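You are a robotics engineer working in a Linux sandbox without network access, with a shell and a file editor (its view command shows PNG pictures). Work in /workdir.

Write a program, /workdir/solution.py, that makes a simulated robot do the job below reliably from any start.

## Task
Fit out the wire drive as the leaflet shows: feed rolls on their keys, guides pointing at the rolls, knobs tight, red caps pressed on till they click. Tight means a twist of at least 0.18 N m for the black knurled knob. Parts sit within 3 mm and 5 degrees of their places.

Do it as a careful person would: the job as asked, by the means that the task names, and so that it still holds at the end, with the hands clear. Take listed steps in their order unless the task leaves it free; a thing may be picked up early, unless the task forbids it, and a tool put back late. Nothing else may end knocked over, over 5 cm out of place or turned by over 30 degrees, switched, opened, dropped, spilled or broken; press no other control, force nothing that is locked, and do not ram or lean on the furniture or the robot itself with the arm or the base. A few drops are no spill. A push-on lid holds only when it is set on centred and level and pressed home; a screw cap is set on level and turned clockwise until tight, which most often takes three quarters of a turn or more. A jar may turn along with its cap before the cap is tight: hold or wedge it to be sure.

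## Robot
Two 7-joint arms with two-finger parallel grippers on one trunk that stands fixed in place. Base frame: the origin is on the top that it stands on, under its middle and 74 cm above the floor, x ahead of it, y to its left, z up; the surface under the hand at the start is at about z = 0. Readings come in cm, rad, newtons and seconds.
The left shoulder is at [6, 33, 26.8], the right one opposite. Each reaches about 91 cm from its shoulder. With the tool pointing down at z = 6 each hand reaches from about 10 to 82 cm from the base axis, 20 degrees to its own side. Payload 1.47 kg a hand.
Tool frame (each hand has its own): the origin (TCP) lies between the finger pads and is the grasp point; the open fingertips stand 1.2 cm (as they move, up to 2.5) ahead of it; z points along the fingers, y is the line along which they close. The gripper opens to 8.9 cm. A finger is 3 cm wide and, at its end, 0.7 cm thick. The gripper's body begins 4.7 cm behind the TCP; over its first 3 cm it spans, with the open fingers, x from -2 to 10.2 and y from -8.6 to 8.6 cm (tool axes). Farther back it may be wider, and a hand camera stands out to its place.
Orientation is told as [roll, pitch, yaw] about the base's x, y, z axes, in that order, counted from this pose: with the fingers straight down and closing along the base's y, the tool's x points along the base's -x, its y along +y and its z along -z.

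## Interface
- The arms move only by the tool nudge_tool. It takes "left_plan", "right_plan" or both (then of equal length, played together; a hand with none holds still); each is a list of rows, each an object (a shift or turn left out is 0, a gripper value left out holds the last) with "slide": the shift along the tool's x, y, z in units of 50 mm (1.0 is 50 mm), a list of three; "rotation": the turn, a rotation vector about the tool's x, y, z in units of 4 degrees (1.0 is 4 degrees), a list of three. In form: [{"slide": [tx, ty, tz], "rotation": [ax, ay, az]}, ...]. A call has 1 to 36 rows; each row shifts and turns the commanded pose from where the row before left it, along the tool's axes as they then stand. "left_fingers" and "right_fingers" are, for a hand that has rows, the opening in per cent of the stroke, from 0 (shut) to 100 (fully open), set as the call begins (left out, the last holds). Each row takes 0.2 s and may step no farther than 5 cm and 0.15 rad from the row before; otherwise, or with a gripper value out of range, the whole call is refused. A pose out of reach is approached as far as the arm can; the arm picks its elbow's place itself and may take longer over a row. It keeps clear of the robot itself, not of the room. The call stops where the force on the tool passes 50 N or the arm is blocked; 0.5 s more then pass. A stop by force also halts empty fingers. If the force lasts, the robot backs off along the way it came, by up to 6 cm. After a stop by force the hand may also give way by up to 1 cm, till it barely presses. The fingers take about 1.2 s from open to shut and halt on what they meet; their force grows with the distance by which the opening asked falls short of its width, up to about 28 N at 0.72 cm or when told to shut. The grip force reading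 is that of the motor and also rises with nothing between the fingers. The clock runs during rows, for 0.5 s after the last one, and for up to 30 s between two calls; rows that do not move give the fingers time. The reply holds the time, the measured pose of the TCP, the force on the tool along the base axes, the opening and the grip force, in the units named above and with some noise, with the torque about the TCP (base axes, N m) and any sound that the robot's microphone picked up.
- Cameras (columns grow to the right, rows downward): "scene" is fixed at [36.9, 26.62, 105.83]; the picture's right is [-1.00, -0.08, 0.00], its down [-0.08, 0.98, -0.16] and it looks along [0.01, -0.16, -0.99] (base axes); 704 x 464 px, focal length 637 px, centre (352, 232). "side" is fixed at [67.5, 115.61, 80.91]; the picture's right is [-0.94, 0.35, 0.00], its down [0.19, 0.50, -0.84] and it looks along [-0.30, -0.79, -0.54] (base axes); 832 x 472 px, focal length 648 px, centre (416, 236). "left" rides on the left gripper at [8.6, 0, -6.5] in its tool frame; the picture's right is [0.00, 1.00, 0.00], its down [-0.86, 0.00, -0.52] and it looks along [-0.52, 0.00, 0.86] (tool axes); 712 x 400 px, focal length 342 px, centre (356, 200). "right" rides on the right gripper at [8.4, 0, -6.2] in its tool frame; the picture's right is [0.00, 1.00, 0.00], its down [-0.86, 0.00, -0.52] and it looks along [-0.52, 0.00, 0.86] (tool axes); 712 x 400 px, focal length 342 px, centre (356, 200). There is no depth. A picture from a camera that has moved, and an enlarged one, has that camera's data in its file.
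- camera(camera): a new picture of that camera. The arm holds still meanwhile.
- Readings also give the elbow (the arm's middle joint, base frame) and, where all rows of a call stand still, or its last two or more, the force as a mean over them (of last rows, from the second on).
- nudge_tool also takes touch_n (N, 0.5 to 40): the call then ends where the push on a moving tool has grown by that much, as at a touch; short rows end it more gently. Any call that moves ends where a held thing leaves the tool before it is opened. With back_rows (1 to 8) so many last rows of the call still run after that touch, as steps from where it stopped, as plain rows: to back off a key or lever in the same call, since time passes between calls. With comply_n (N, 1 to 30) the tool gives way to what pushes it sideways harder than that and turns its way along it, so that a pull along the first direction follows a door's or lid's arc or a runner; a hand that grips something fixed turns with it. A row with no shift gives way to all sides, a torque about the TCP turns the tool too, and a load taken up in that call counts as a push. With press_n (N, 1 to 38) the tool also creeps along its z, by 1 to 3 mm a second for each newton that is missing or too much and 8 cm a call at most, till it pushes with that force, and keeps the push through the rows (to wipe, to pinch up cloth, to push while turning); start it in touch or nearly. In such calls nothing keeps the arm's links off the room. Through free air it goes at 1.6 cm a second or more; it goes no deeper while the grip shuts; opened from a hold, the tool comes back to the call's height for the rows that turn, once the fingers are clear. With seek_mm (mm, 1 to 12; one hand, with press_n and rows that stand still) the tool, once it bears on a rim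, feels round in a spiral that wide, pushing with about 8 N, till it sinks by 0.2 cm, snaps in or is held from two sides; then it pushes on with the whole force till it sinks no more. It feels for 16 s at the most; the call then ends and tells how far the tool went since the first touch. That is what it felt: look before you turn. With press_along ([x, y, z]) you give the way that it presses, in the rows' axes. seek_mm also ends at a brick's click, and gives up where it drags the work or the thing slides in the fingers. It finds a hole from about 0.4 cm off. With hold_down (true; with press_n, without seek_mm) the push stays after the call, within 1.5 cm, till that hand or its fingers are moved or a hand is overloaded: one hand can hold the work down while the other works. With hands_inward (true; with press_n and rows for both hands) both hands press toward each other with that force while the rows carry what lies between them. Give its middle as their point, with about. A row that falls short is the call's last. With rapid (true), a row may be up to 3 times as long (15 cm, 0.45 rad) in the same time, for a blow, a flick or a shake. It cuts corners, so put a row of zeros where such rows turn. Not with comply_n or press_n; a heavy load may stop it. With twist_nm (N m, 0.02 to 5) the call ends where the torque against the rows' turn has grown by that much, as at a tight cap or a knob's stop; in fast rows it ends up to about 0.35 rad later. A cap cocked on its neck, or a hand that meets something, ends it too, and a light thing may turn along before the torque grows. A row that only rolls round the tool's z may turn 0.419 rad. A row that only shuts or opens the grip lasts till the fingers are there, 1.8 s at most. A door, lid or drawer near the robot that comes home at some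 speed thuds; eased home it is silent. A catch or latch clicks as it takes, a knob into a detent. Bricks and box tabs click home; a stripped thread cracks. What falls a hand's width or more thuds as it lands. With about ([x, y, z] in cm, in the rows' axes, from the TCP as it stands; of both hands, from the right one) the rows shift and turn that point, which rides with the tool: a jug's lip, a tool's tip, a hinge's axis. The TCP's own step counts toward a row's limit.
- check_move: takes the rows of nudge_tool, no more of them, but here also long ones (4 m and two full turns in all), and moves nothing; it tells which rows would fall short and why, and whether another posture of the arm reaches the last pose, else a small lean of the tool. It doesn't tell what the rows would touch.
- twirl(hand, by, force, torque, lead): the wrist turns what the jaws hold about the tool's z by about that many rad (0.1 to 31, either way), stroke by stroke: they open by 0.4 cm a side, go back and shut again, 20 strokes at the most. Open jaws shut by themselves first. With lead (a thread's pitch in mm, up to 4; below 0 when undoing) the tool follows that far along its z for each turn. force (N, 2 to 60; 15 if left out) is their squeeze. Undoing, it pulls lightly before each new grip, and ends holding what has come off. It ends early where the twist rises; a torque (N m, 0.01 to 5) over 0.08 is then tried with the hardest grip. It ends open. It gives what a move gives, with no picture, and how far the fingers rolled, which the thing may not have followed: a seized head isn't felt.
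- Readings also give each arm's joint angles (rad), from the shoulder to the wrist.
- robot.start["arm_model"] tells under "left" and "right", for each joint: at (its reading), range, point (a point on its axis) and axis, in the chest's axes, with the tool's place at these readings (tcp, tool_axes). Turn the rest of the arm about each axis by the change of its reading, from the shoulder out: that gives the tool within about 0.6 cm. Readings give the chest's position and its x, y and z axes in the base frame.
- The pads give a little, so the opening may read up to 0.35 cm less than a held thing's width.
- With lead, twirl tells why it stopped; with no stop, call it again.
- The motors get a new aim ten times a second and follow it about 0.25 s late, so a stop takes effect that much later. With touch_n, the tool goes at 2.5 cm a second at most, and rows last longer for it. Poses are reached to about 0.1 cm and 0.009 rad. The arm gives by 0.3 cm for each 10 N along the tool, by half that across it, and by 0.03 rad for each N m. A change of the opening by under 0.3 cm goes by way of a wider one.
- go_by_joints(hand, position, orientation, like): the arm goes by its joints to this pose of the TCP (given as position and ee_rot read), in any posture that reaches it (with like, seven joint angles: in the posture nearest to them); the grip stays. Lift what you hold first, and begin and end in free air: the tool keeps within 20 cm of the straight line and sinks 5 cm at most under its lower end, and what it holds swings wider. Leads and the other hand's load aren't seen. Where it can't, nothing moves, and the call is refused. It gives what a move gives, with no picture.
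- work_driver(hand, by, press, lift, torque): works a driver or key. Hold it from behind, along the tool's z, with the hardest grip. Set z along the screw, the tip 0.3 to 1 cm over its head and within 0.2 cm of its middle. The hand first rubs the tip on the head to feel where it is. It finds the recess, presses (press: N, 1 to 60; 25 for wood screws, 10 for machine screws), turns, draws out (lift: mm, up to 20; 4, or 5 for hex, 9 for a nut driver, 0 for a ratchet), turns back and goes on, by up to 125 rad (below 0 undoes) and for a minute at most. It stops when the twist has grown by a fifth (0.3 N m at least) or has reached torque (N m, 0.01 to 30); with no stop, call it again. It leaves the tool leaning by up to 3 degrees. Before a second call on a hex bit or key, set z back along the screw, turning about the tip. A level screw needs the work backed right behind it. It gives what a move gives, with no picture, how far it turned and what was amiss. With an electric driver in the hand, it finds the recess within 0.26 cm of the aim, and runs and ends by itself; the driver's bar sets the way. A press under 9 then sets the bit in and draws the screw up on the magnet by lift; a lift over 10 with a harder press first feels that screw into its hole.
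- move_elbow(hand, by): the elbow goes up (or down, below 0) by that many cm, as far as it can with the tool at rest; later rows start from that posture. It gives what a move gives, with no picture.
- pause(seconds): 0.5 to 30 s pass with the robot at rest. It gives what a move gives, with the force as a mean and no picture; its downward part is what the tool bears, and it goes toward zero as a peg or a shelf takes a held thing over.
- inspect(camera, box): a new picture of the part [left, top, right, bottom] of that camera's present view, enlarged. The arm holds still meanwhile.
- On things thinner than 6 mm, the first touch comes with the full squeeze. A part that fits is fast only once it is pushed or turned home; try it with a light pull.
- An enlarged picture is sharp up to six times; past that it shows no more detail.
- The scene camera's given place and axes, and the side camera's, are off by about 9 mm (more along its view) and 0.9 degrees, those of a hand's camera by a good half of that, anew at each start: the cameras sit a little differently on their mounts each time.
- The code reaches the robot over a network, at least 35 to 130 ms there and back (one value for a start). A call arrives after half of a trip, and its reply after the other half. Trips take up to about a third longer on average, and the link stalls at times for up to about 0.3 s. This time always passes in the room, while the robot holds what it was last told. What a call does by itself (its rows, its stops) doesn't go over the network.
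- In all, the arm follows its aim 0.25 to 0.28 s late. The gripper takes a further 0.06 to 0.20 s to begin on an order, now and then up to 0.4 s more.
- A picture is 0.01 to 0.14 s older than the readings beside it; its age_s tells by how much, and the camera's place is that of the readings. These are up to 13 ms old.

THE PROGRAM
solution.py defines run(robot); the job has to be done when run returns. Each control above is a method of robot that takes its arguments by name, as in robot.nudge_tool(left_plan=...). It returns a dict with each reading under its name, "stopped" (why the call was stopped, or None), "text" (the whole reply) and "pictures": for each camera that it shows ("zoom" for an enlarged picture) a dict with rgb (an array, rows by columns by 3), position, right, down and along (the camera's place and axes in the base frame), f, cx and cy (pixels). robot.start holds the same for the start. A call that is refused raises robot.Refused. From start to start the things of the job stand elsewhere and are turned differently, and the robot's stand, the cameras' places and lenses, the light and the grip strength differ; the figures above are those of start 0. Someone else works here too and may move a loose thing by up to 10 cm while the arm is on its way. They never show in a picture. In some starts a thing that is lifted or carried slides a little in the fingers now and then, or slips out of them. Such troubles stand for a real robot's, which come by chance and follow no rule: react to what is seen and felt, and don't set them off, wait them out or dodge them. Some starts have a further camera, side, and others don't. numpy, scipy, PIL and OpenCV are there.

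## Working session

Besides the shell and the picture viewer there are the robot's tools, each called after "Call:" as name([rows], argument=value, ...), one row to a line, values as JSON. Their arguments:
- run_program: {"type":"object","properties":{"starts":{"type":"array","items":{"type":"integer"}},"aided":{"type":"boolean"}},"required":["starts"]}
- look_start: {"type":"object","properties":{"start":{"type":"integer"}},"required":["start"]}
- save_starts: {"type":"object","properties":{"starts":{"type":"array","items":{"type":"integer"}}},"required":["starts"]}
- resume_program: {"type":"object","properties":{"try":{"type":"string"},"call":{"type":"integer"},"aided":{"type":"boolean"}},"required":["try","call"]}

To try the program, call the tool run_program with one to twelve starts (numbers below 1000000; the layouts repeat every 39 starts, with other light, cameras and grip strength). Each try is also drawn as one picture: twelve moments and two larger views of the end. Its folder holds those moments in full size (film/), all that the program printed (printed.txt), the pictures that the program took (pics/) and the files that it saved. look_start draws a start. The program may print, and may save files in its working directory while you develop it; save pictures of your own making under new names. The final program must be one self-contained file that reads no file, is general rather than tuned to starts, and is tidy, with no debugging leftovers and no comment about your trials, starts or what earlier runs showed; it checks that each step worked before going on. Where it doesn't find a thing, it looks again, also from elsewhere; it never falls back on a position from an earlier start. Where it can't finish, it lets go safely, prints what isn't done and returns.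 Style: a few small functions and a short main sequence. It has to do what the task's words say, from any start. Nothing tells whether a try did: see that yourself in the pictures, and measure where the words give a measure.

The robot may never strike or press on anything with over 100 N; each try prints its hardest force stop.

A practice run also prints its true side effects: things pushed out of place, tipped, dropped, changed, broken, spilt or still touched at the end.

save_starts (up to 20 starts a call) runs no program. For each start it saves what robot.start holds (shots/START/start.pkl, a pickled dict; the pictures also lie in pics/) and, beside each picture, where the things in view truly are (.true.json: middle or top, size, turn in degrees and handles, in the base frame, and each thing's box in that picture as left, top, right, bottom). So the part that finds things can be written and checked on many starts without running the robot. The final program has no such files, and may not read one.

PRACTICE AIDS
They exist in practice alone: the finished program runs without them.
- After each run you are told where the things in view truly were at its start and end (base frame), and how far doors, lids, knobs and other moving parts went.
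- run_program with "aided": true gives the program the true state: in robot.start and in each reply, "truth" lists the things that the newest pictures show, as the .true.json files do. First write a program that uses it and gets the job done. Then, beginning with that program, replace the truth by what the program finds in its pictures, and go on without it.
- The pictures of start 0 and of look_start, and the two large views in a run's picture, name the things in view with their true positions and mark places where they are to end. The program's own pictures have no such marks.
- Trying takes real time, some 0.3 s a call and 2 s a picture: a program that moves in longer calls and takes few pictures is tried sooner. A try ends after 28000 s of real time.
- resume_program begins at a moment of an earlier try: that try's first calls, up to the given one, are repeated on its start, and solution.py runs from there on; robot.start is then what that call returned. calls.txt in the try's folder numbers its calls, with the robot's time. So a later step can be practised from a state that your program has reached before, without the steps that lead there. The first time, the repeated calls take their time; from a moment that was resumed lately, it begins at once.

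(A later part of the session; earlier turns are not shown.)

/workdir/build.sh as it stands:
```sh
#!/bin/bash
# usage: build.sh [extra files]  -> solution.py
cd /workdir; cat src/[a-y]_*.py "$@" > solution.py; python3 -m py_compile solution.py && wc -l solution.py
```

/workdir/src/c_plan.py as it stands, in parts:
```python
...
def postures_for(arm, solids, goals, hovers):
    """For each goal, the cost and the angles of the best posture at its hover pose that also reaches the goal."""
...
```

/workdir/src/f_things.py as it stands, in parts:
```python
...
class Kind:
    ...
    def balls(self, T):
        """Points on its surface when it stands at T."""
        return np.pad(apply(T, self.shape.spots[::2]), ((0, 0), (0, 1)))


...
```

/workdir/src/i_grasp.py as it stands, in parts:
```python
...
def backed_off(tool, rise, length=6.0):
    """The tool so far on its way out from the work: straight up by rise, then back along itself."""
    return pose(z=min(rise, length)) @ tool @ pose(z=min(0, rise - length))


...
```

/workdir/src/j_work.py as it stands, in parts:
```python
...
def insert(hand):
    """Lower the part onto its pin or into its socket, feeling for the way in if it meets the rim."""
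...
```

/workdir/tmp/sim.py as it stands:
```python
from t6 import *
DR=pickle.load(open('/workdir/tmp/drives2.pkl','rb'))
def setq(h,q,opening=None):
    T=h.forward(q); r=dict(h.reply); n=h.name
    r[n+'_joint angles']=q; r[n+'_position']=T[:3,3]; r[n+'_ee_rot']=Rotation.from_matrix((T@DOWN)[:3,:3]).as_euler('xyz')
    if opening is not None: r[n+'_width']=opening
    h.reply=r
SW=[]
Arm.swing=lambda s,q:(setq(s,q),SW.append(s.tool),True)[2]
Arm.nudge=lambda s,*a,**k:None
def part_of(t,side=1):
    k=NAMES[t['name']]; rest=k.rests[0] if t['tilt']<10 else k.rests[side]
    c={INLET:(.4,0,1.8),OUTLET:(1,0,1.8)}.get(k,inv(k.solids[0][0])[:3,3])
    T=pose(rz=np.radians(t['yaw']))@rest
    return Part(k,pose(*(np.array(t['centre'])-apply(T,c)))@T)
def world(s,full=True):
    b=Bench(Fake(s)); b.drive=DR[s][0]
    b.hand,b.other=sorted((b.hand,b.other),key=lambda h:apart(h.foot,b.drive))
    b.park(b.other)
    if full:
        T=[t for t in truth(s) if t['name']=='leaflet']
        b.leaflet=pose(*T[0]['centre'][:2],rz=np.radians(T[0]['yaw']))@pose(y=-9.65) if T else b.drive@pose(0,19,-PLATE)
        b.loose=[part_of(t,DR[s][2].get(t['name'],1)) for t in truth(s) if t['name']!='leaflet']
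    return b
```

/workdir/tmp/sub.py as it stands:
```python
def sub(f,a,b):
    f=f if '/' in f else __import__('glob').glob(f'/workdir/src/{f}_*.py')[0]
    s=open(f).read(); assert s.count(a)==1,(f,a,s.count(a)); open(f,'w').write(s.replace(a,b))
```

```bash
cd /workdir; export OMP_NUM_THREADS=1; python3 - <<'E'
import sys; sys.path.insert(0,'tmp')
from sub import sub
sub('i','''    hand, solids, balls = bench.hand, bench.solids(part) + bench.hand.column, part.kind.balls(part.pose)
''','''    hand, balls, around = bench.hand, part.kind.balls(part.pose), bench.solids(part)
    solids = around + hand.column
''')
sub('i','''        effort, q = postures_for(hand, solids, tools, backed_off(tools, LIFT))
        cost += effort + postures_for(hand, solids, ways[i, -1] @ tools, tools)[0]''','''        effort, q = postures_for(hand, around, tools, backed_off(tools, LIFT))
        cost += effort + postures_for(hand, around, ways[i, -1] @ tools, tools)[0]''')
E
cat tmp/t6.py | head -40; ./build.sh tmp/dev.py; timeout 500 python3 tmp/t11.py 2 9 18 28 31
```

```text
from lib import *
NAMES={'silver feed roll':FEED_ROLL,'black pressure roll':PRESSURE_ROLL,'green inlet guide':INLET,'white double guide':MIDDLE,'brass outlet guide':OUTLET,'black knurled knob':KNOB,'yellow bridge':BRIDGE,'red axle cap':CAP}
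BY={k.name:k for k in KINDS}
def truth(s):
    d={}
    for f in glob.glob(f'/workdir/shots/{s%39}/pics/*.true.json'):
        for t in json.load(open(f))['things']: d[tuple(t['centre'])]=t
    return list(d.values())
def centre(p): return apply(p.pose,{INLET:(.4,0,1.8),OUTLET:(1,0,1.8)}.get(p.kind,inv(p.kind.solids[0][0])[:3,3]))
def setup(s,l):
    """bench whose hand 'takes' the logged picture"""
    b=Bench(Fake(s));b.drive=l['drive'];b.leaflet=l['leaflet']
    if l['cam']=='right': b.hand,b.other=b.other,b.hand
    v=viewof(l); v.blockers=placed(finger_solids(l['opening']),l['tool'])
    b.hand.look=lambda *a:v
    b.loose=[Part(BY[k],T) for k,T in l['loose']]; b.fitted=[Part(BY[k],T) for k,T in l['fitted']]
    return b,look_at_table(b)
1556 solution.py
2 53 park2 0 0 0 0 [drag green guide 0 [5. 0.]][drag green guide 0 [ 4. -2.]]60/30 0^63 0 0 0 0 0 0
9 59 park2 0^63 14^61 0 0 [drag green guide 0 [-2.  7.]]0(green guide)>0(green guide)>0(green guide)>0(green guide)> 0 0 0 0 0 0 0
18 27 park2 0 0 [drag pressure roll 0 [-2.  2.]]0 0 0 0 0 0 0 0 0 0
28 60 park1 0 0 0 0 [drag green guide 0 [ 1. -3.]][drag green guide 0 [-0. -3.]]14(green guide)>0(green guide)>60/30 0 0 0 0 0 0 0
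31 44 park2 0 60^54 [drag pressure roll 0 [0. 3.]]0 0 0 0 0 0 0 0 0 0
```

Call:
run_program(starts=[0,1,3], aided=true)

```text
start 0: the program ran to its end; ended at 2211 s after 1166 calls; force stops 0; side effects: none; picture: runs/015_start0/film.png
truly, at the start (base frame, cm): silver feed roll middle [33.3, 35.2, 0.6], turned 143.0 degrees; black pressure roll middle [46.7, 25.5, 0.6], turned -168.0 degrees; silver feed roll middle [42.2, 35.3, 0.6], turned 86.0 degrees; black pressure roll middle [58.0, 29.3, 0.6], turned -54.0 degrees; yellow bridge middle [26.6, 26.4, 0.5], turned -156.0 degrees; green inlet guide middle [30.9, -0.9, 1.8], turned 163.0 degrees; white double guide middle [33.8, -8.0, 1.8], turned -144.0 degrees; brass outlet guide middle [10.3, 2.4, 1.8], turned 40.0 degrees; black knurled knob middle [13.3, 15.2, 1.3], turned -151.0 degrees; red axle cap middle [13.2, -0.7, 0.8], turned -137.0 degrees; black knurled knob middle [21.3, 9.6, 1.3], turned -8.0 degrees; red axle cap middle [16.7, -17.8, 0.8], turned -129.0 degrees; leaflet middle [60.4, 3.7, 13.3], turned -135.0 degrees
truly, at the end (base frame, cm): silver feed roll middle [29.1, 15.6, 8.7], turned -162.0 degrees; black pressure roll middle [31.8, 12.9, 8.7], turned 89.0 degrees; silver feed roll middle [34.0, 20.4, 8.7], turned 133.0 degrees; black pressure roll middle [36.6, 17.7, 8.7], turned -62.0 degrees; yellow bridge middle [34.2, 15.3, 9.8], turned 45.0 degrees; green inlet guide middle [38.1, 21.9, 8.6], turned -135.0 degrees; white double guide middle [32.9, 16.6, 8.6], turned -135.0 degrees; brass outlet guide middle [28.1, 11.8, 8.6], turned 45.0 degrees; black knurled knob middle [29.1, 15.6, 10.6], turned 157.0 degrees; red axle cap middle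 [36.6, 17.7, 11.2], turned -77.0 degrees; black knurled knob middle [33.9, 20.4, 10.6], turned -145.0 degrees; red axle cap middle [31.8, 12.9, 11.1], turned -84.0 degrees
Trying again: the fingers did not get the feed roll.
Trying again: the left arm does not take the posture that is needed.
Trying again: the left hand did not arrive (None).
Trying again: the left hand did not arrive (None).
Trying again: no cap has been found.
Trying again: no cap has been found.
Trying again: no cap has been found.
Trying again: no cap has been found.
Trying again: no cap has been found.
Trying again: no cap has been found.
Trying again: no cap has been found.
Trying again: no cap has been found.
Trying again: no cap has been found.
Trying again: no cap has been found.
Trying again: no cap has been found.
Stopped: the cap could not be fitted. Not fitted: cap.
cpu 327 pictures 241 calls 1154

start 1: the program ran to its end; ended at 2589 s after 1247 calls; force stops 0; side effects: none; picture: runs/015_start1/film.png
truly, at the start (base frame, cm): silver feed roll middle [20.2, -24.2, 0.6], turned -77.0 degrees; black pressure roll middle [24.1, 1.2, 0.6], turned -53.0 degrees; silver feed roll middle [15.9, 3.8, 0.6], turned -148.0 degrees; black pressure roll middle [8.7, 8.4, 0.6], turned -104.0 degrees; yellow bridge middle [47.4, -11.6, 0.5], turned 3.0 degrees; green inlet guide middle [49.4, -22.7, 2.0], turned 45.0 degrees; white double guide middle [52.0, -25.8, 2.0], turned 45.0 degrees; brass outlet guide middle [55.5, -27.9, 2.0], turned 45.0 degrees; black knurled knob middle [24.3, -20.1, 1.3], turned 147.0 degrees; red axle cap middle [31.3, -29.1, 0.8], turned -14.0 degrees; black knurled knob middle [40.9, -37.8, 1.3], turned -62.0 degrees; red axle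 cap middle [34.0, -38.9, 0.8], turned 94.0 degrees; leaflet middle [58.9, 4.2, 13.3], turned -41.0 degrees
truly, at the end (base frame, cm): silver feed roll middle [29.2, -15.6, 8.7], turned -136.0 degrees; black pressure roll middle [31.8, -12.9, 8.7], turned -113.0 degrees; silver feed roll middle [33.9, -20.4, 8.7], turned -70.0 degrees; black pressure roll middle [36.6, -17.7, 8.7], turned -165.0 degrees; yellow bridge middle [34.2, -15.3, 9.8], turned 135.0 degrees; green inlet guide middle [27.6, -11.4, 8.6], turned -45.0 degrees; white double guide middle [32.9, -16.6, 8.6], turned 135.0 degrees; brass outlet guide middle [37.7, -21.5, 8.6], turned 135.0 degrees; black knurled knob middle [29.1, -15.6, 10.6], turned -120.0 degrees; red axle cap middle [44.3, -44.9, 0.8], turned 74.0 degrees; black knurled knob middle [33.9, -20.4, 10.6], turned -81.0 degrees; red axle cap middle [31.8, -12.9, 11.1], turned -169.0 degrees
Trying again: the right hand did not arrive (None).
Trying again: the cap did not go in.
Trying again: the cap did not go in.
Trying again: the right hand did not arrive (None).
Trying again: the right hand did not arrive (None).
Trying again: the right hand did not arrive (None).
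Trying again: the right hand did not arrive (None).
Trying again: the cap did not go in.
Trying again: the right hand did not arrive (None).
Trying again: the cap did not go in.
Trying again: there is no clear way for the right arm.
Trying again: the right hand did not arrive (None).
Stopped: the cap could not be fitted. Not fitted: cap, cap.
cpu 394 pictures 246 calls 1239

start 3: the program ran to its end; ended at 888 s after 356 calls; force stops 0; side effects: none; picture: runs/015_start3/film.png
truly, at the start (base frame, cm): silver feed roll middle [14.1, 0.1, 0.6], turned 49.0 degrees; black pressure roll middle [30.1, -1.1, 0.6], turned 65.0 degrees; silver feed roll middle [18.5, -10.8, 0.6], turned 20.0 degrees; black pressure roll middle [16.4, 6.6, 0.6], turned -64.0 degrees; yellow bridge middle [7.6, -7.4, 0.5], turned 104.0 degrees; green inlet guide middle [49.4, -22.7, 2.0], turned 45.0 degrees; white double guide middle [63.7, -23.9, 1.8], turned -75.0 degrees; brass outlet guide middle [55.5, -27.9, 2.0], turned 45.0 degrees; black knurled knob middle [44.0, -35.4, 1.3], turned 51.0 degrees; red axle cap middle [46.5, -19.1, 0.8], turned 21.0 degrees; black knurled knob middle [54.0, -42.5, 1.3], turned -151.0 degrees; red axle cap middle [51.9, -32.2, 0.8], turned 86.0 degrees; leaflet middle [52.7, 3.7, 13.3], turned -53.0 degrees
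truly, at the end (base frame, cm): silver feed roll middle [33.9, -20.4, 8.7], turned -76.0 degrees; black pressure roll middle [36.7, -17.7, 8.7], turned 50.0 degrees; silver feed roll middle [29.1, -15.5, 8.7], turned -134.0 degrees; black pressure roll middle [31.8, -12.9, 8.7], turned -78.0 degrees; yellow bridge middle [34.2, -15.2, 9.8], turned 135.0 degrees; green inlet guide middle [27.7, -11.4, 8.6], turned -45.0 degrees; white double guide middle [32.9, -16.6, 8.6], turned -45.0 degrees; brass outlet guide middle [37.7, -21.4, 8.6], turned 135.0 degrees; black knurled knob middle [29.1, -15.6, 10.6], turned 49.0 degrees; red axle cap middle [31.8, -12.9, 11.2], turned 20.0 degrees; black knurled knob middle [33.9, -20.4, 10.6], turned 163.0 degrees; red axle cap middle [36.6, -17.7, 11.2], turned 56.0 degrees
Trying again: the knob is not where it was seen.
The drive is fitted out.
cpu 116 pictures 94 calls 355
```

```bash
cd /workdir; grep -n "#" runs/015_start3/trace.txt | cut -c1-230 | sed -n 1,200p | grep -v "found\|plan \|slid" | cut -d: -f2- | sed 's/  */ /g'
```

```text
 # drive 0.878
 # calibration [-0.432 0.188 1.035 -0.014 0.001 -0.004 -0.407 0.902 -0.034] 0.021 [(0.91), (0.89), (0.87), (0.97), (0.95), (0.92)]
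 # keys [270. 330.] [ 32.88 -16.62 7.8 0. 0. -44.957]
 # leaflet [ 44.962 -2.299 -0. 0. 0. -52.324] 0.779
 # ===== 0 feed roll
 # measured 0.922 [ 18.465 -10.801 0. 0. 0. 0. ] was [ 18.447 -10.839 0. 0. 0. 0. ] ['true', [18.5, -10.8, 0.6], 20.0, 0]
 # keyway 19.000 18.642
 # measured 0.912 [ 18.454 -10.807 0. 0. 0. 19. ] was [ 18.465 -10.801 0. 0. 0. 19. ] ['true', [18.5, -10.8, 0.6], 20.0, 0]
 # keyway 0.000 15.053
 # held 0.951 102 [ 0.001 0.006 -0.026 0.018 -0.916 0.11 ] ['true', [29.0, -15.7, 13.0], -134.0, 0] [ 29.087 -15.704 13.02 ]
 # lowered [-0.044 -0.011 0.03 -0.14 -0.081 0.071]
 # seated 0.869 99 [-0.064 0.014 0.094 0. 0. 0. ] ['true', [29.1, -15.5, 8.7], -134.0, 0] [ 29.132 -15.563 8.68 ]
 # ===== 1 feed roll
 # measured 0.923 [14.036 0.125 0. 0. 0. 0. ] was [14.159 0.215 0. 0. 0. 0. ] ['true', [14.1, 0.1, 0.6], 49.0, 0]
 # keyway 50.000 92.345
 # measured 0.882 [14.072 0.147 0. 0. 0. 50. ] was [14.036 0.125 0. 0. 0. 50. ] ['true', [14.1, 0.1, 0.6], 49.0, 0]
 # keyway 0.000 70.846
 # held 0.971 102 [ 0.069 0.001 -0.057 0.15 0.096 0.117] ['true', [33.9, -20.4, 13.1], -76.0, 0] [ 33.922 -20.357 13.18 ]
 # lowered [ 0.023 0.003 0.03 -0.044 -0.166 -0.066]
 # seated 0.825 97 [0.041 0.034 0.058 0. 0. 0. ] ['true', [33.9, -20.4, 8.7], -76.0, 0] [ 33.944 -20.367 8.68 ]
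 # ===== 2 pressure roll
 # measured 0.905 [16.356 6.637 0. 0. 0. 0. ] was [16.349 6.642 0. 0. 0. 0. ] ['true', [16.4, 6.6, 0.6], -64.0, 0]
 # held 0.952 126 [ 0.035 0.007 -0.053 0.058 0.591 0.059] ['true', [31.8, -12.9, 13.3], -78.0, 0] [ 31.875 -12.942 13.25 ]
 # lowered [0.01 0.034 0.02 0.081 0.081 0.243]
 # seated 0.991 113 [0.06 0.096 0.208 0. 0. 0. ] ['true', [31.8, -12.9, 8.7], -78.0, 0] [ 31.817 -12.873 8.68 ]
 # ===== 3 pressure roll
 # measured 0.817 [30.077 -1.064 0. 0. 0. 0. ] was [30.067 -1.067 0. 0. 0. 0. ] ['true', [30.1, -1.1, 0.6], 65.0, 0]
 # held 0.968 126 [ 0.099 0.005 -0.108 0.049 0.445 0.105] ['true', [36.5, -17.7, 13.2], 50.0, 0] [ 36.485 -17.71 13.18 ]
 # lowered [ 0.003 -0.007 -0.05 0.162 -0. -0.043]
 # seated 1.000 111 [0.096 0.076 0.135 0. 0. 0. ] ['true', [36.7, -17.7, 8.7], 50.0, 0] [ 36.629 -17.678 8.68 ]
 # ===== 4 green guide
 # measured 0.979 [ 49.142 -22.977 0.2 0. 0. 45.219] was [ 49.115 -22.862 0.2 0. 0. 45.16 ] ['true', [49.4, -22.7, 2.0], 45.0, 0]
 # held 0.894 85 [-0.037 0.006 0.069 -0.097 -0.515 -0.083] ['true', [27.7, -11.4, 13.1], -45.0, 0] [ 27.422 -11.122 13.13 ]
 # lowered [ 0.007 0.006 -0.02 -0. -0.115 0.061]
 # seated 0.979 96 [-0.027 0.023 -0.103 0. 0. 0. ] ['true', [27.7, -11.4, 8.6], -45.0, 0] [ 27.361 -11.109 8.6 ]
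 # ===== 5 white guide
 # measured 0.930 [ 63.74 -23.968 -0. 0. 0. -75.117] was [ 63.693 -23.888 -0. 0. 0. -75.312] ['true', [63.7, -23.9, 1.8], -75.0, 0]
 # held 0.918 85 [-0.055 -0.012 0.009 0.217 0.377 0.801] ['true', [32.9, -16.6, 13.1], -45.0, 0] [ 32.879 -16.649 13.06 ]
 # lowered [ 0.055 -0.014 -0.02 0. 0.229 -0.111]
 # seated 0.988 83 [0.037 0.01 0.015 0. 0. 0. ] ['true', [32.9, -16.6, 8.6], -45.0, 0] [ 32.88 -16.62 8.6 ]
 # ===== 6 brass guide
 # measured 0.934 [ 54.868 -28.543 0. 0. 0. 44.76 ] was [ 54.828 -28.789 0. 0. 0. 45.522] ['true', [55.5, -27.9, 2.0], 45.0, 0]
 # held 1.000 69 [-0.061 0.013 -0. 0.211 -0.544 0.017] ['true', [37.8, -21.5, 13.4], 135.0, 0] [ 38.392 -22.122 13.17 ]
 # lowered [-0.023 -0.023 0.8 0.229 0. -0.111]
 # sought [ 0.122 0.005 -0.22 -0.401 0.115 0.118]
 # seated 0.967 61 [ 0.047 0.024 -0.171 0. 0. -0. ] ['true', [37.7, -21.4, 8.6], 135.0, 0] [ 38.4 -22.132 8.6 ]
 # ===== 7 knob
 # measured 0.835 [ 44.001 -35.42 0. 0. 0. 0. ] was [ 43.96 -35.336 0. 0. 0. 0. ] ['true', [44.0, -35.4, 1.3], 51.0, 0]
 # held 0.886 79 [-0.097 0.019 0.058 0.079 0.136 -0.022] ['true', [29.2, -15.5, 15.0], 66.0, 0] [ 29.195 -15.525 14.98 ]
 # lowered [ 0.019 -0.031 0.65 -0.149 -0.086 -0.054]
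 # twirled [-0.007 0.028 -0.05 0.407 -0.361 32.259]
 # seated 0.851 74 [ 0.012 0.001 -0.001 0. 0. 0. ] ['true', [29.1, -15.6, 10.6], 49.0, 0] [ 29.132 -15.563 10.58 ]
 # ===== 8 knob
 # measured 0.252 [ 49.178 -22.888 1.3 90. 0. 129.348] was [ 51.052 -21.337 1.3 90. 0. -117.299] ['true', [54.0, -42.5, 1.3], -151.0, 0]
 # FAILED the knob is not where it was seen
 # measured 0.747 [ 54.09 -42.481 0. 0. 0. 0. ] was [ 54.074 -42.489 0. 0. 0. 0. ] ['true', [54.0, -42.5, 1.3], -151.0, 0]
 # held 0.924 79 [-0.085 0.011 0.041 0.287 0.247 -0.052] ['true', [33.9, -20.4, 15.0], 179.0, 0] [ 33.948 -20.455 14.99 ]
 # lowered [ 0.013 0.006 0.65 -0.14 -0.081 0.061]
 # twirled [-0.13 -0.013 0.01 0.598 0.018 34.093]
 # seated 0.776 76 [ 0.017 -0.009 -0.022 0. 0. 0. ] ['true', [33.9, -20.4, 10.6], 163.0, 0] [ 33.944 -20.367 10.58 ]
 # ===== 9 bridge
 # gliding instead [ 0.548 -1.12 1.095 2.956 1.025 1.211 2.044] [ 8.315 -10.025 8.76 180. 0. -75.58 ]
 # measured 0.921 [ 7.636 -7.429 -0. 0. 0. 104.416] was [ 7.63 -7.361 -0. 0. 0. 104.42 ] ['true', [7.6, -7.4, 0.5], 104.0, 0]
 # held 0.957 117 [-0.104 0.027 0.056 -0.169 -0.466 0.097] ['true', [34.2, -15.2, 14.3], 135.0, 0] [ 34.255 -15.297 14.315]
 # lowered [-0.032 0.003 0.015 0.115 0.115 -0.054]
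 # seated 0.930 128 [ 0.005 -0.01 0.003 0. 0. -0. ] ['true', [34.2, -15.2, 9.8], 135.0, 0] [ 34.223 -15.276 9.78 ]
 # ===== 10 cap
 # measured 0.971 [ 46.509 -19.158 0. 0. 0. 0. ] was [ 46.487 -19.149 0. 0. 0. 0. ] ['true', [46.5, -19.1, 0.8], 21.0, 0]
 # held 0.938 65 [-0.087 0.02 0.086 -0.086 1.032 0.147] ['true', [31.8, -12.9, 15.7], 20.0, 0] [ 31.831 -12.876 15.63 ]
 # lowered [-0.021 0.005 0.18 -0.14 0.081 -0.227]
 # seated 0.928 69 [-0.015 -0.004 0.138 0. 0. 0. ] ['true', [31.8, -12.9, 11.2], 20.0, 0] [ 31.817 -12.873 11.03 ]
 # ===== 11 cap
 # measured 0.957 [ 51.936 -32.168 0. 0. 0. 0. ] was [ 51.972 -32.145 0. 0. 0. 0. ] ['true', [51.9, -32.2, 0.8], 86.0, 0]
 # held 0.969 65 [-0.09 0.021 0.084 -0.155 0.763 0.159] ['true', [36.6, -17.8, 15.5], 56.0, 0] [ 36.591 -17.782 15.5 ]
 # lowered [-0.02 -0.042 0.16 -0.203 -0.122 -0.169]
 # seated 0.957 69 [-0.022 -0.036 0.19 0. 0. -0. ] ['true', [36.6, -17.7, 11.2], 56.0, 0] [ 36.629 -17.678 11.03 ]
```

```bash
cd /workdir; grep -n -B7 -A1 "FAILED" runs/015_start0/trace.txt | cut -c1-250 | sed 's/  */ /g' | head -60
```

```text
105- # keyway 0.000 97.678
106-83 nudge {'touch_n': 5} 145.6 [33.35, 35.15, 4.11] [0.002, 0.002, 2.513] [0.0, 0.1, 0.4] 4.24 
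107-84 nudge {'touch_n': 4} 147.4 [33.42, 35.25, 2.8] [0.002, 0.002, 2.513] [0.1, 0.0, 0.3] 4.24 
108-85 nudge {'left_fingers': 0.0} 148.8 [33.39, 35.25, 2.78] [0.002, 0.002, 2.513] [0.1, -0.2, 0.2] 0.0 
109-86 nudge {'left_fingers': 47.19} 150.3 [33.39, 35.25, 2.78] [0.002, 0.002, 2.513] [0.7, 0.0, -0.4] 4.21 
110-87 nudge {'touch_n': 12} 151.7 [33.43, 35.27, 4.11] [0.002, 0.002, 2.513] [-0.3, -0.6, -0.2] 4.21 
111-88 nudge 153.1 [33.41, 35.26, 8.71] [0.0, 0.002, 2.513] [0.4, 0.3, 0.0] 4.21 
112: # FAILED the fingers did not get the feed roll
113-89 go_by 156.2 [32.86, 34.67, 20.19] [-0.002, 0.249, 1.515] [0.2, -1.1, -0.1] 4.21 dq 0.00 
--
478-361 nudge {'touch_n': 15} 628.1 [51.71, 24.8, 61.69] [-1.663, 0.567, 1.679] [0.2, 0.2, -0.9] 2.59 
479- # REFUSED go_by_joints it found no way there; nothing moved
480- # gliding instead [-0.17 -0.681 0.242 2.429 -0.686 0.406 -0.072] [ 51.874 30.752 47.216 -119.326 -28.249 -55.502]
481-362 nudge {'touch_n': 15} 629.8 [51.36, 26.73, 62.79] [-1.688, 0.614, 1.724] [0.3, -0.4, 0.2] 2.59 
482-363 nudge {'touch_n': 15} 631.9 [51.61, 29.2, 60.68] [-1.582, 0.648, 1.859] [-0.7, 0.0, -0.7] 2.59 
483-364 nudge {'touch_n': 15} 635.0 [52.17, 30.94, 55.16] [-1.339, 0.621, 2.04] [0.3, 0.0, -0.2] 2.59 
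484-365 nudge {'touch_n': 15} 639.0 [51.96, 30.76, 47.15] [-1.056, 0.492, 2.173] [-0.3, 0.2, -0.5] 2.59 
485: # FAILED the left arm does not take the posture that is needed
486- # REFUSED go_by_joints it found no way there; nothing moved
--
491-369 nudge {'touch_n': 15} 649.6 [56.03, 38.55, 59.57] [0.913, 1.529, -1.924] [0.4, 0.2, -0.9] 2.59 
492- # REFUSED go_by_joints it found no way there; nothing moved
493- # gliding instead [-0.682 -0.328 0.25 2.306 -0.689 0.171 1.743] [ 56.801 53.593 41.255 126.95 -32.198 103.626]
494-370 nudge {'touch_n': 15} 652.3 [56.08, 43.19, 60.04] [1.52, 1.263, -1.225] [0.1, -0.4, -1.3] 2.59 
495-371 nudge {'touch_n': 15} 655.4 [56.54, 48.02, 56.87] [1.373, 1.011, -1.248] [-1.0, -0.1, 0.5] 2.59 
496-372 nudge {'touch_n': 15} 659.2 [56.88, 51.86, 50.27] [1.159, 0.775, -1.298] [0.2, -0.4, -0.2] 2.59 
497-373 nudge {'touch_n': 15} 660.9 [56.88, 52.37, 47.56] [1.093, 0.714, -1.314] [0.5, -0.1, 0.6] 2.59 {'left hand out of reach, approached as far as the arm can': 'row 2 (row 2: joint 7 at its end (1 is at the shoulder); short by 0.9 cm and 0.035 r
498: # FAILED the left hand did not arrive (None)
499- # REFUSED go_by_joints it found no way there; nothing moved
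--
683-514 nudge 1190.1 [31.76, 12.87, 19.32] [0.002, 0.002, 1.827] [0.0, -0.2, 0.0] 2.43 
684-515 nudge {'left_fingers': 0.0} 1191.5 [31.76, 12.87, 19.32] [0.002, 0.002, 1.827] [-0.1, 0.6, -0.4] 0.0 
685-516 go_by 1192.6 [31.87, 12.87, 17.16] [0.002, 0.0, 1.827] [0.4, 0.0, -0.3] 0.0 dq 0.02 
686-517 nudge 1193.3 [31.85, 12.89, 17.18] [0.002, 0.002, 1.827] [0.4, -0.6, 0.7] 0.0 
687-518 nudge {'touch_n': 3} 1196.2 [31.79, 12.96, 14.38] [0.002, 0.002, 1.827] [-0.4, 0.1, 1.2] 0.0 stopped in row 11 (left hand): the force on the tool changed by as much as was asked; the commanded pose now lies on the row's line, as far along as 
688-519 nudge {'press_n': 20} 1198.8 [31.87, 12.96, 14.24] [0.0, 0.0, 1.829] [-5.6, 6.9, 20.1] 0.0 {'heard': 'snap'}
689-520 nudge {'touch_n': 12} 1201.6 [31.79, 13.03, 17.85] [0.002, 0.002, 1.827] [-0.6, 0.7, 0.2] 0.0 
690: # FAILED the left hand did not arrive (None)
691-521 go_by 1203.6 [32.65, 0.75, 20.17] [0.003, 0.25, 1.472] [-0.3, 0.4, 0.0] 0.0 dq 0.01 
--
734-564 go_by 1270.8 [5.69, 10.12, 43.14] [-0.089, 0.107, 3.028] [-1.0, -0.5, 0.1] 0.0 dq 0.08 
735-565 go_by 1272.4 [7.79, 23.09, 60.11] [-0.04, -0.035, 2.691] [-0.1, -0.1, 0.0] 0.0 dq 0.08 
736-566 go_by 1274.0 [18.66, -8.14, 48.46] [-0.012, 0.091, 2.768] [-0.1, 0.2, 1.0] 0.0 dq 0.08 
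737-567 go_by 1275.6 [24.39, -27.9, 23.15] [-0.002, 0.244, 2.717] [-0.2, 0.0, -0.5] 0.0 dq 0.03 
738-568 go_by 1276.4 [24.4, -27.9, 20.24] [0.002, 0.248, 2.717] [-0.2, 0.9, 0.7] 0.0 dq 0.03 
739-569 nudge 1277.2 [24.39, -27.89, 20.21] [0.002, 0.248, 2.717] [0.5, 0.9, 0.1] 0.0 
740-570 camer pic 120
741: # FAILED no cap has been found
742-571 go_by 1279.5 [24.39, -27.94, 25.93] [0.002, 0.246, 2.717] [-0.9, -0.2, 0.2] 0.0 dq 0.01 
--
790-619 go_by 1350.8 [21.16, -25.78, 32.88] [0.003, -0.1, -3.142] [0.1, -0.1, 0.3] 0.0 dq 0.01 
791-620 go_by 1352.4 [16.42, -4.16, 53.02] [-0.03, -0.037, -3.137] [0.9, 0.7, 0.1] 0.0 dq 0.05 
792-621 go_by 1354.6 [9.2, 23.41, 60.05] [-0.054, -0.016, -3.093] [0.1, 0.1, 0.1] 0.0 dq 0.10 
793-622 go_by 1357.0 [45.21, 6.48, 48.68] [0.047, 0.08, -2.971] [-0.6, -0.5, 0.1] 0.0 dq 0.07 
794-623 go_by 1358.5 [76.94, 31.13, 20.08] [-0.002, 0.239, -2.902] [0.8, -0.4, -0.8] 0.0 dq 0.02 
795-624 nudge 1360.1 [77.05, 31.05, 20.19] [0.0, 0.248, -2.903] [-0.3, -0.3, 0.3] 0.0 
796-625 camer pic 132
797: # FAILED no cap has been found
798-626 go_by 1363.0 [76.47, 31.95, 20.21] [0.0, 0.253, -2.266] [0.4, 0.0, -0.2] 0.0 dq 0.01 
--
```

```bash
cd /workdir; sed -n '425,510p;665,690p' runs/015_start0/trace.txt | cut -c1-200 | sed 's/  */ /g'
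```

```text
 # seated 0.986 70 [ 0.01 0.026 -0.047 -0. 0. -0. ] ['true', [28.1, 11.8, 8.6], 45.0, 0] [27.331 11.14 8.6 ]
 # ===== 7 knob
 # plan [ 13.19 15.261 3.895 180. 0. 150. ] [ -3.4 -1.9 1.48 0. 0. -90. ]
324 nudge {'left_fingers': 35.96} 540.9 [29.42, 9.04, 16.74] [0.007, -0.534, 2.353] [0.3, -1.0, -0.1] 3.22 
325 go_by 542.5 [43.32, 5.86, 19.3] [-0.525, -0.112, 1.939] [0.1, 0.0, -0.4] 3.22 dq 0.18 
326 go_by 544.0 [40.56, -5.37, 23.16] [-0.869, -0.108, 1.143] [-0.4, 1.2, -0.9] 3.22 dq 0.01 
327 go_by 545.5 [24.2, -5.4, 16.58] [-0.649, -0.293, 0.236] [-0.5, 0.2, 0.6] 3.22 dq 0.09 
328 go_by 547.1 [13.21, 15.26, 9.86] [0.0, -0.002, -0.523] [0.4, 1.1, -0.9] 3.22 dq 0.03 
329 nudge 547.9 [13.21, 15.23, 9.88] [0.004, -0.002, -0.524] [-0.9, -0.1, -0.3] 3.22 
330 camer pic 87
331 inspe pic 88
 # measured 0.759 [13.229 15.24 0. 0. 0. 0. ] was [13.19 15.261 0. 0. 0. 0. ] ['true', [13.3, 15.2, 1.3], -151.0, 0]
332 nudge {'touch_n': 5} 551.8 [13.32, 15.23, 5.17] [0.002, -0.002, -0.524] [0.0, -0.2, -0.1] 3.22 
333 nudge {'touch_n': 4} 553.5 [13.13, 15.28, 3.9] [0.004, -0.002, -0.524] [0.5, 0.3, 0.5] 3.22 
334 nudge {'left_fingers': 0.0} 554.7 [13.12, 15.28, 3.9] [0.004, -0.002, -0.524] [-0.3, -0.1, 0.5] 2.59 
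335 nudge {'touch_n': 12} 556.1 [13.13, 15.31, 5.2] [0.004, -0.002, -0.524] [-0.1, 0.2, -0.1] 2.59 
336 nudge 557.5 [12.98, 15.25, 10.04] [0.004, -0.002, -0.524] [-0.1, -0.6, 0.8] 2.59 
337 go_by 559.3 [30.51, -0.57, 19.63] [-0.667, -0.508, 0.353] [0.1, -0.5, 1.0] 2.59 dq 0.02 
 # REFUSED go_by_joints it found no way there; nothing moved
 # gliding instead [ 0.265 -0.513 0.324 2.666 -0.862 0.427 -0.616] [ 44.278 12.633 26.126 -135.534 17.459 -102.94 ]
338 nudge {'touch_n': 15} 562.6 [35.66, 0.63, 22.81] [-0.794, -0.504, 0.64] [1.4, -0.6, -0.1] 2.59 
339 nudge {'touch_n': 15} 565.8 [40.15, 3.59, 25.28] [-0.854, -0.456, 0.913] [0.3, 1.1, 1.0] 2.59 
340 nudge {'touch_n': 15} 568.6 [42.93, 7.91, 26.26] [-0.852, -0.389, 1.148] [-0.2, 0.2, -0.7] 2.59 
341 nudge {'touch_n': 15} 571.4 [44.29, 12.65, 26.16] [-0.773, -0.306, 1.344] [-1.1, 1.0, -0.3] 2.59 
 # REFUSED go_by_joints it found no way there; nothing moved
 # gliding instead [-0.527 -0.898 0.703 2.411 -1.359 -0.181 0.258] [ 48.332 9.165 47.331 -97.02 2.575 -95.669]
342 nudge {'touch_n': 15} 575.0 [46.03, 9.04, 31.74] [-1.002, -0.26, 1.321] [-0.1, -0.8, -0.5] 2.59 
343 nudge {'touch_n': 15} 578.4 [47.26, 7.17, 37.78] [-1.203, -0.202, 1.337] [0.1, -0.3, -0.3] 2.59 
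344 nudge {'touch_n': 15} 581.3 [47.94, 7.3, 43.3] [-1.356, -0.131, 1.393] [0.4, 0.2, -0.2] 2.59 
345 nudge {'touch_n': 15} 583.9 [48.36, 9.16, 47.36] [-1.445, -0.042, 1.471] [0.3, -0.3, -1.1] 2.59 
 # REFUSED go_by_joints it found no way there; nothing moved
 # gliding instead [-0.052 -0.715 0.351 2.526 -0.68 0.426 -0.315] [ 49.274 21.967 41.889 -119.192 -9.743 -71.573]
346 nudge {'touch_n': 15} 586.7 [48.49, 11.45, 51.57] [-1.53, 0.059, 1.534] [0.2, -0.2, 0.4] 2.59 
347 nudge {'touch_n': 15} 589.1 [49.14, 15.43, 52.05] [-1.492, 0.157, 1.653] [0.1, 0.4, -0.6] 2.59 
348 nudge {'touch_n': 15} 592.0 [49.64, 19.4, 48.8] [-1.323, 0.197, 1.785] [-0.8, 0.7, -0.8] 2.59 
349 nudge {'touch_n': 15} 595.7 [49.25, 21.99, 41.92] [-1.06, 0.169, 1.892] [-0.3, -0.1, -0.3] 2.59 
 # REFUSED go_by_joints it found no way there; nothing moved
 # gliding instead [-0.692 -0.899 0.521 2.277 -1.367 -0.238 0.606] [ 50.027 19.357 59.413 -86.14 -22.092 -87.598]
350 nudge {'touch_n': 15} 599.2 [50.44, 18.7, 46.98] [-1.253, 0.23, 1.727] [0.4, -0.6, -0.3] 2.59 
351 nudge {'touch_n': 15} 602.1 [50.64, 17.35, 52.31] [-1.427, 0.272, 1.622] [0.1, 0.1, 0.9] 2.59 
352 nudge {'touch_n': 15} 604.7 [50.38, 17.55, 56.63] [-1.566, 0.321, 1.585] [-0.3, 0.1, -0.7] 2.59 
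353 nudge {'touch_n': 15} 606.7 [50.18, 19.38, 59.32] [-1.635, 0.386, 1.613] [0.2, -0.2, -0.4] 2.59 
 # REFUSED go_by_joints it found no way there; nothing moved
 # gliding instead [-0.134 -0.716 0.261 2.459 -0.684 0.398 -0.141] [ 50.932 28.254 46.983 -117.472 -24.325 -60.919]
354 nudge {'touch_n': 15} 608.9 [49.76, 21.8, 61.53] [-1.688, 0.461, 1.651] [-0.7, 0.0, -0.2] 2.59 
355 nudge {'touch_n': 15} 611.1 [50.13, 25.07, 60.12] [-1.595, 0.52, 1.775] [-0.6, -0.1, 0.1] 2.59 
356 nudge {'touch_n': 15} 614.2 [50.86, 27.65, 55.11] [-1.377, 0.52, 1.944] [-0.2, 0.0, -0.8] 2.59 
357 nudge {'touch_n': 15} 618.2 [51.05, 28.16, 46.98] [-1.089, 0.424, 2.075] [0.5, -0.5, -0.4] 2.59 
 # REFUSED go_by_joints it found no way there; nothing moved
 # gliding instead [-0.764 -0.83 0.484 2.218 -1.373 -0.222 0.744] [ 51.748 24.863 61.737 -84.717 -32.417 -83.607]
358 nudge {'touch_n': 15} 621.5 [52.27, 25.02, 51.71] [-1.292, 0.466, 1.864] [-0.5, -0.7, 1.5] 2.59 
359 nudge {'touch_n': 15} 624.2 [52.37, 23.41, 56.23] [-1.471, 0.496, 1.728] [0.1, -0.8, -0.6] 2.59 
360 nudge {'touch_n': 15} 626.4 [52.05, 23.36, 59.86] [-1.598, 0.525, 1.667] [-0.4, -0.4, -0.2] 2.59 
361 nudge {'touch_n': 15} 628.1 [51.71, 24.8, 61.69] [-1.663, 0.567, 1.679] [0.2, 0.2, -0.9] 2.59 
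 # REFUSED go_by_joints it found no way there; nothing moved
 # gliding instead [-0.17 -0.681 0.242 2.429 -0.686 0.406 -0.072] [ 51.874 30.752 47.216 -119.326 -28.249 -55.502]
362 nudge {'touch_n': 15} 629.8 [51.36, 26.73, 62.79] [-1.688, 0.614, 1.724] [0.3, -0.4, 0.2] 2.59 
363 nudge {'touch_n': 15} 631.9 [51.61, 29.2, 60.68] [-1.582, 0.648, 1.859] [-0.7, 0.0, -0.7] 2.59 
364 nudge {'touch_n': 15} 635.0 [52.17, 30.94, 55.16] [-1.339, 0.621, 2.04] [0.3, 0.0, -0.2] 2.59 
365 nudge {'touch_n': 15} 639.0 [51.96, 30.76, 47.15] [-1.056, 0.492, 2.173] [-0.3, 0.2, -0.5] 2.59 
 # FAILED the left arm does not take the posture that is needed
 # REFUSED go_by_joints it found no way there; nothing moved
 # gliding instead [-1.059 -0.639 0.499 2.139 -1.377 -0.343 1.696] [ 55.91 38.566 59.556 126.56 -87.787 70.761]
366 nudge {'touch_n': 15} 642.2 [53.73, 30.47, 51.45] [-1.152, 0.77, 2.106] [0.4, -0.5, 0.0] 2.59 
367 nudge {'touch_n': 15} 644.7 [54.7, 31.65, 55.6] [-1.248, 1.051, 2.049] [0.4, -0.4, 0.0] 2.59 
368 nudge {'touch_n': 15} 647.2 [55.31, 34.42, 58.52] [-1.319, 1.328, 2.039] [-0.2, 0.4, 0.2] 2.59 
369 nudge {'touch_n': 15} 649.6 [56.03, 38.55, 59.57] [0.913, 1.529, -1.924] [0.4, 0.2, -0.9] 2.59 
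 # REFUSED go_by_joints it found no way there; nothing moved
 # gliding instead [-0.682 -0.328 0.25 2.306 -0.689 0.171 1.743] [ 56.801 53.593 41.255 126.95 -32.198 103.626]
370 nudge {'touch_n': 15} 652.3 [56.08, 43.19, 60.04] [1.52, 1.263, -1.225] [0.1, -0.4, -1.3] 2.59 
371 nudge {'touch_n': 15} 655.4 [56.54, 48.02, 56.87] [1.373, 1.011, -1.248] [-1.0, -0.1, 0.5] 2.59 
372 nudge {'touch_n': 15} 659.2 [56.88, 51.86, 50.27] [1.159, 0.775, -1.298] [0.2, -0.4, -0.2] 2.59 
373 nudge {'touch_n': 15} 660.9 [56.88, 52.37, 47.56] [1.093, 0.714, -1.314] [0.5, -0.1, 0.6] 2.59 {'left hand out of reach, approached as far as the arm can': 'row 2 (row 2: joint 7 at its end (1 is
 # FAILED the left hand did not arrive (None)
 # REFUSED go_by_joints it found no way there; nothing moved
 # gliding instead [-1.534 -0.646 0.61 2.118 -1.035 -0.385 2.805] [ 52.707 55.184 63.404 85.658 -9.587 127.579]
374 nudge {'touch_n': 15} 664.9 [56.92, 50.93, 54.08] [1.36, 0.642, -1.16] [-0.5, -0.4, 0.1] 2.59 
375 nudge {'touch_n': 15} 667.8 [55.81, 50.99, 59.3] [1.543, 0.508, -1.045] [0.1, 0.1, -0.2] 2.59 
376 nudge {'touch_n': 15} 670.2 [54.32, 52.56, 62.56] [1.632, 0.349, -0.972] [-0.2, 0.2, -0.7] 2.59 
377 nudge {'touch_n': 15} 672.2 [52.72, 55.19, 63.35] [1.64, 0.168, -0.913] [-0.1, -0.1, -0.2] 2.59 
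 # REFUSED go_by_joints it found no way there; nothing moved
 # gliding instead [-0.919 -0.332 0.305 2.296 -0.517 0.15 2.56 ] [ 52.584 62.65 42.494 121.401 15.765 143.702]
378 nudge {'touch_n': 15} 674.3 [51.48, 58.15, 63.12] [1.614, -0.005, -0.859] [0.4, -0.4, -0.5] 2.59 
379 nudge {'touch_n': 15} 677.1 [51.06, 61.24, 59.11] [1.498, -0.152, -0.793] [-0.3, 0.5, 0.2] 2.59 
380 nudge {'touch_n': 15} 680.9 [51.74, 63.11, 52.01] [1.286, -0.248, -0.71] [-0.3, 0.0, 0.2] 2.59 
381 nudge {'touch_n': 15} 685.5 [52.5, 62.59, 42.52] [1.021, -0.272, -0.63] [0.3, -0.1, -0.4] 2.59 
500 camer pic 106
501 inspe pic 107
 # measured 1.000 [ 16.629 -17.807 0. 0. 0. 0. ] was [ 16.715 -17.802 0. 0. 0. 0. ] ['true', [16.7, -17.8, 0.8], -129.0, 0]
502 nudge {'touch_n': 5} 1170.3 [16.5, -17.71, 4.19] [0.002, 0.002, 1.05] [1.2, 0.2, -0.8] 2.4 
503 nudge {'touch_n': 4} 1172.1 [16.64, -17.8, 2.94] [0.002, 0.002, 1.05] [-0.8, -0.6, -0.5] 2.4 
504 nudge {'left_fingers': 0.0} 1173.3 [16.64, -17.8, 2.95] [0.002, 0.002, 1.05] [0.6, 0.1, -0.2] 1.81 
505 nudge {'touch_n': 12} 1174.7 [16.63, -17.83, 4.32] [0.002, 0.002, 1.05] [-0.5, -0.2, 0.7] 1.81 
506 nudge 1176.0 [16.68, -17.77, 8.92] [0.002, 0.002, 1.05] [-0.2, 0.5, 0.9] 1.81 
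507 go_by 1177.8 [31.83, 12.93, 19.17] [0.002, 0.002, 1.829] [0.1, 0.1, -0.7] 1.81 dq 0.01 
508 nudge 1178.8 [31.79, 12.87, 17.69] [0.002, 0.0, 1.827] [0.7, 0.1, 0.0] 1.81 
509 inspe pic 108
 # held 0.970 66 [-0.081 0.019 0.074 -0.086 0.566 0.028] ['true', [31.8, 12.9, 15.5], -84.0, 0] [31.789 12.857 15.49 ]
 # slid 0.030
510 nudge {'touch_n': 6} 1180.1 [31.81, 12.93, 16.55] [0.002, 0.0, 1.827] [0.9, 0.5, 0.4] 1.81 
511 nudge {'touch_n': 5} 1185.4 [31.83, 12.93, 13.39] [0.002, 0.0, 1.827] [-0.1, -0.2, 0.8] 1.81 stopped in row 23 (left hand): the force on the tool changed by as much as was asked; the commanded pos
 # lowered [ 0.042 -0.009 0.16 0.057 0.099 -0.138]
512 nudge {'left_fingers': 26.97} 1186.5 [31.83, 12.93, 13.38] [0.002, 0.0, 1.827] [-0.4, 0.0, 0.0] 2.43 
513 nudge {'touch_n': 12} 1189.1 [31.83, 12.9, 17.79] [0.002, 0.002, 1.827] [-0.9, 0.0, -0.1] 2.43 
514 nudge 1190.1 [31.76, 12.87, 19.32] [0.002, 0.002, 1.827] [0.0, -0.2, 0.0] 2.43 
515 nudge {'left_fingers': 0.0} 1191.5 [31.76, 12.87, 19.32] [0.002, 0.002, 1.827] [-0.1, 0.6, -0.4] 0.0 
516 go_by 1192.6 [31.87, 12.87, 17.16] [0.002, 0.0, 1.827] [0.4, 0.0, -0.3] 0.0 dq 0.02 
517 nudge 1193.3 [31.85, 12.89, 17.18] [0.002, 0.002, 1.827] [0.4, -0.6, 0.7] 0.0 
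518 nudge {'touch_n': 3} 1196.2 [31.79, 12.96, 14.38] [0.002, 0.002, 1.827] [-0.4, 0.1, 1.2] 0.0 stopped in row 11 (left hand): the force on the tool changed by as much as was asked; the commanded pos
519 nudge {'press_n': 20} 1198.8 [31.87, 12.96, 14.24] [0.0, 0.0, 1.829] [-5.6, 6.9, 20.1] 0.0 {'heard': 'snap'}
520 nudge {'touch_n': 12} 1201.6 [31.79, 13.03, 17.85] [0.002, 0.002, 1.827] [-0.6, 0.7, 0.2] 0.0 
 # FAILED the left hand did not arrive (None)
```

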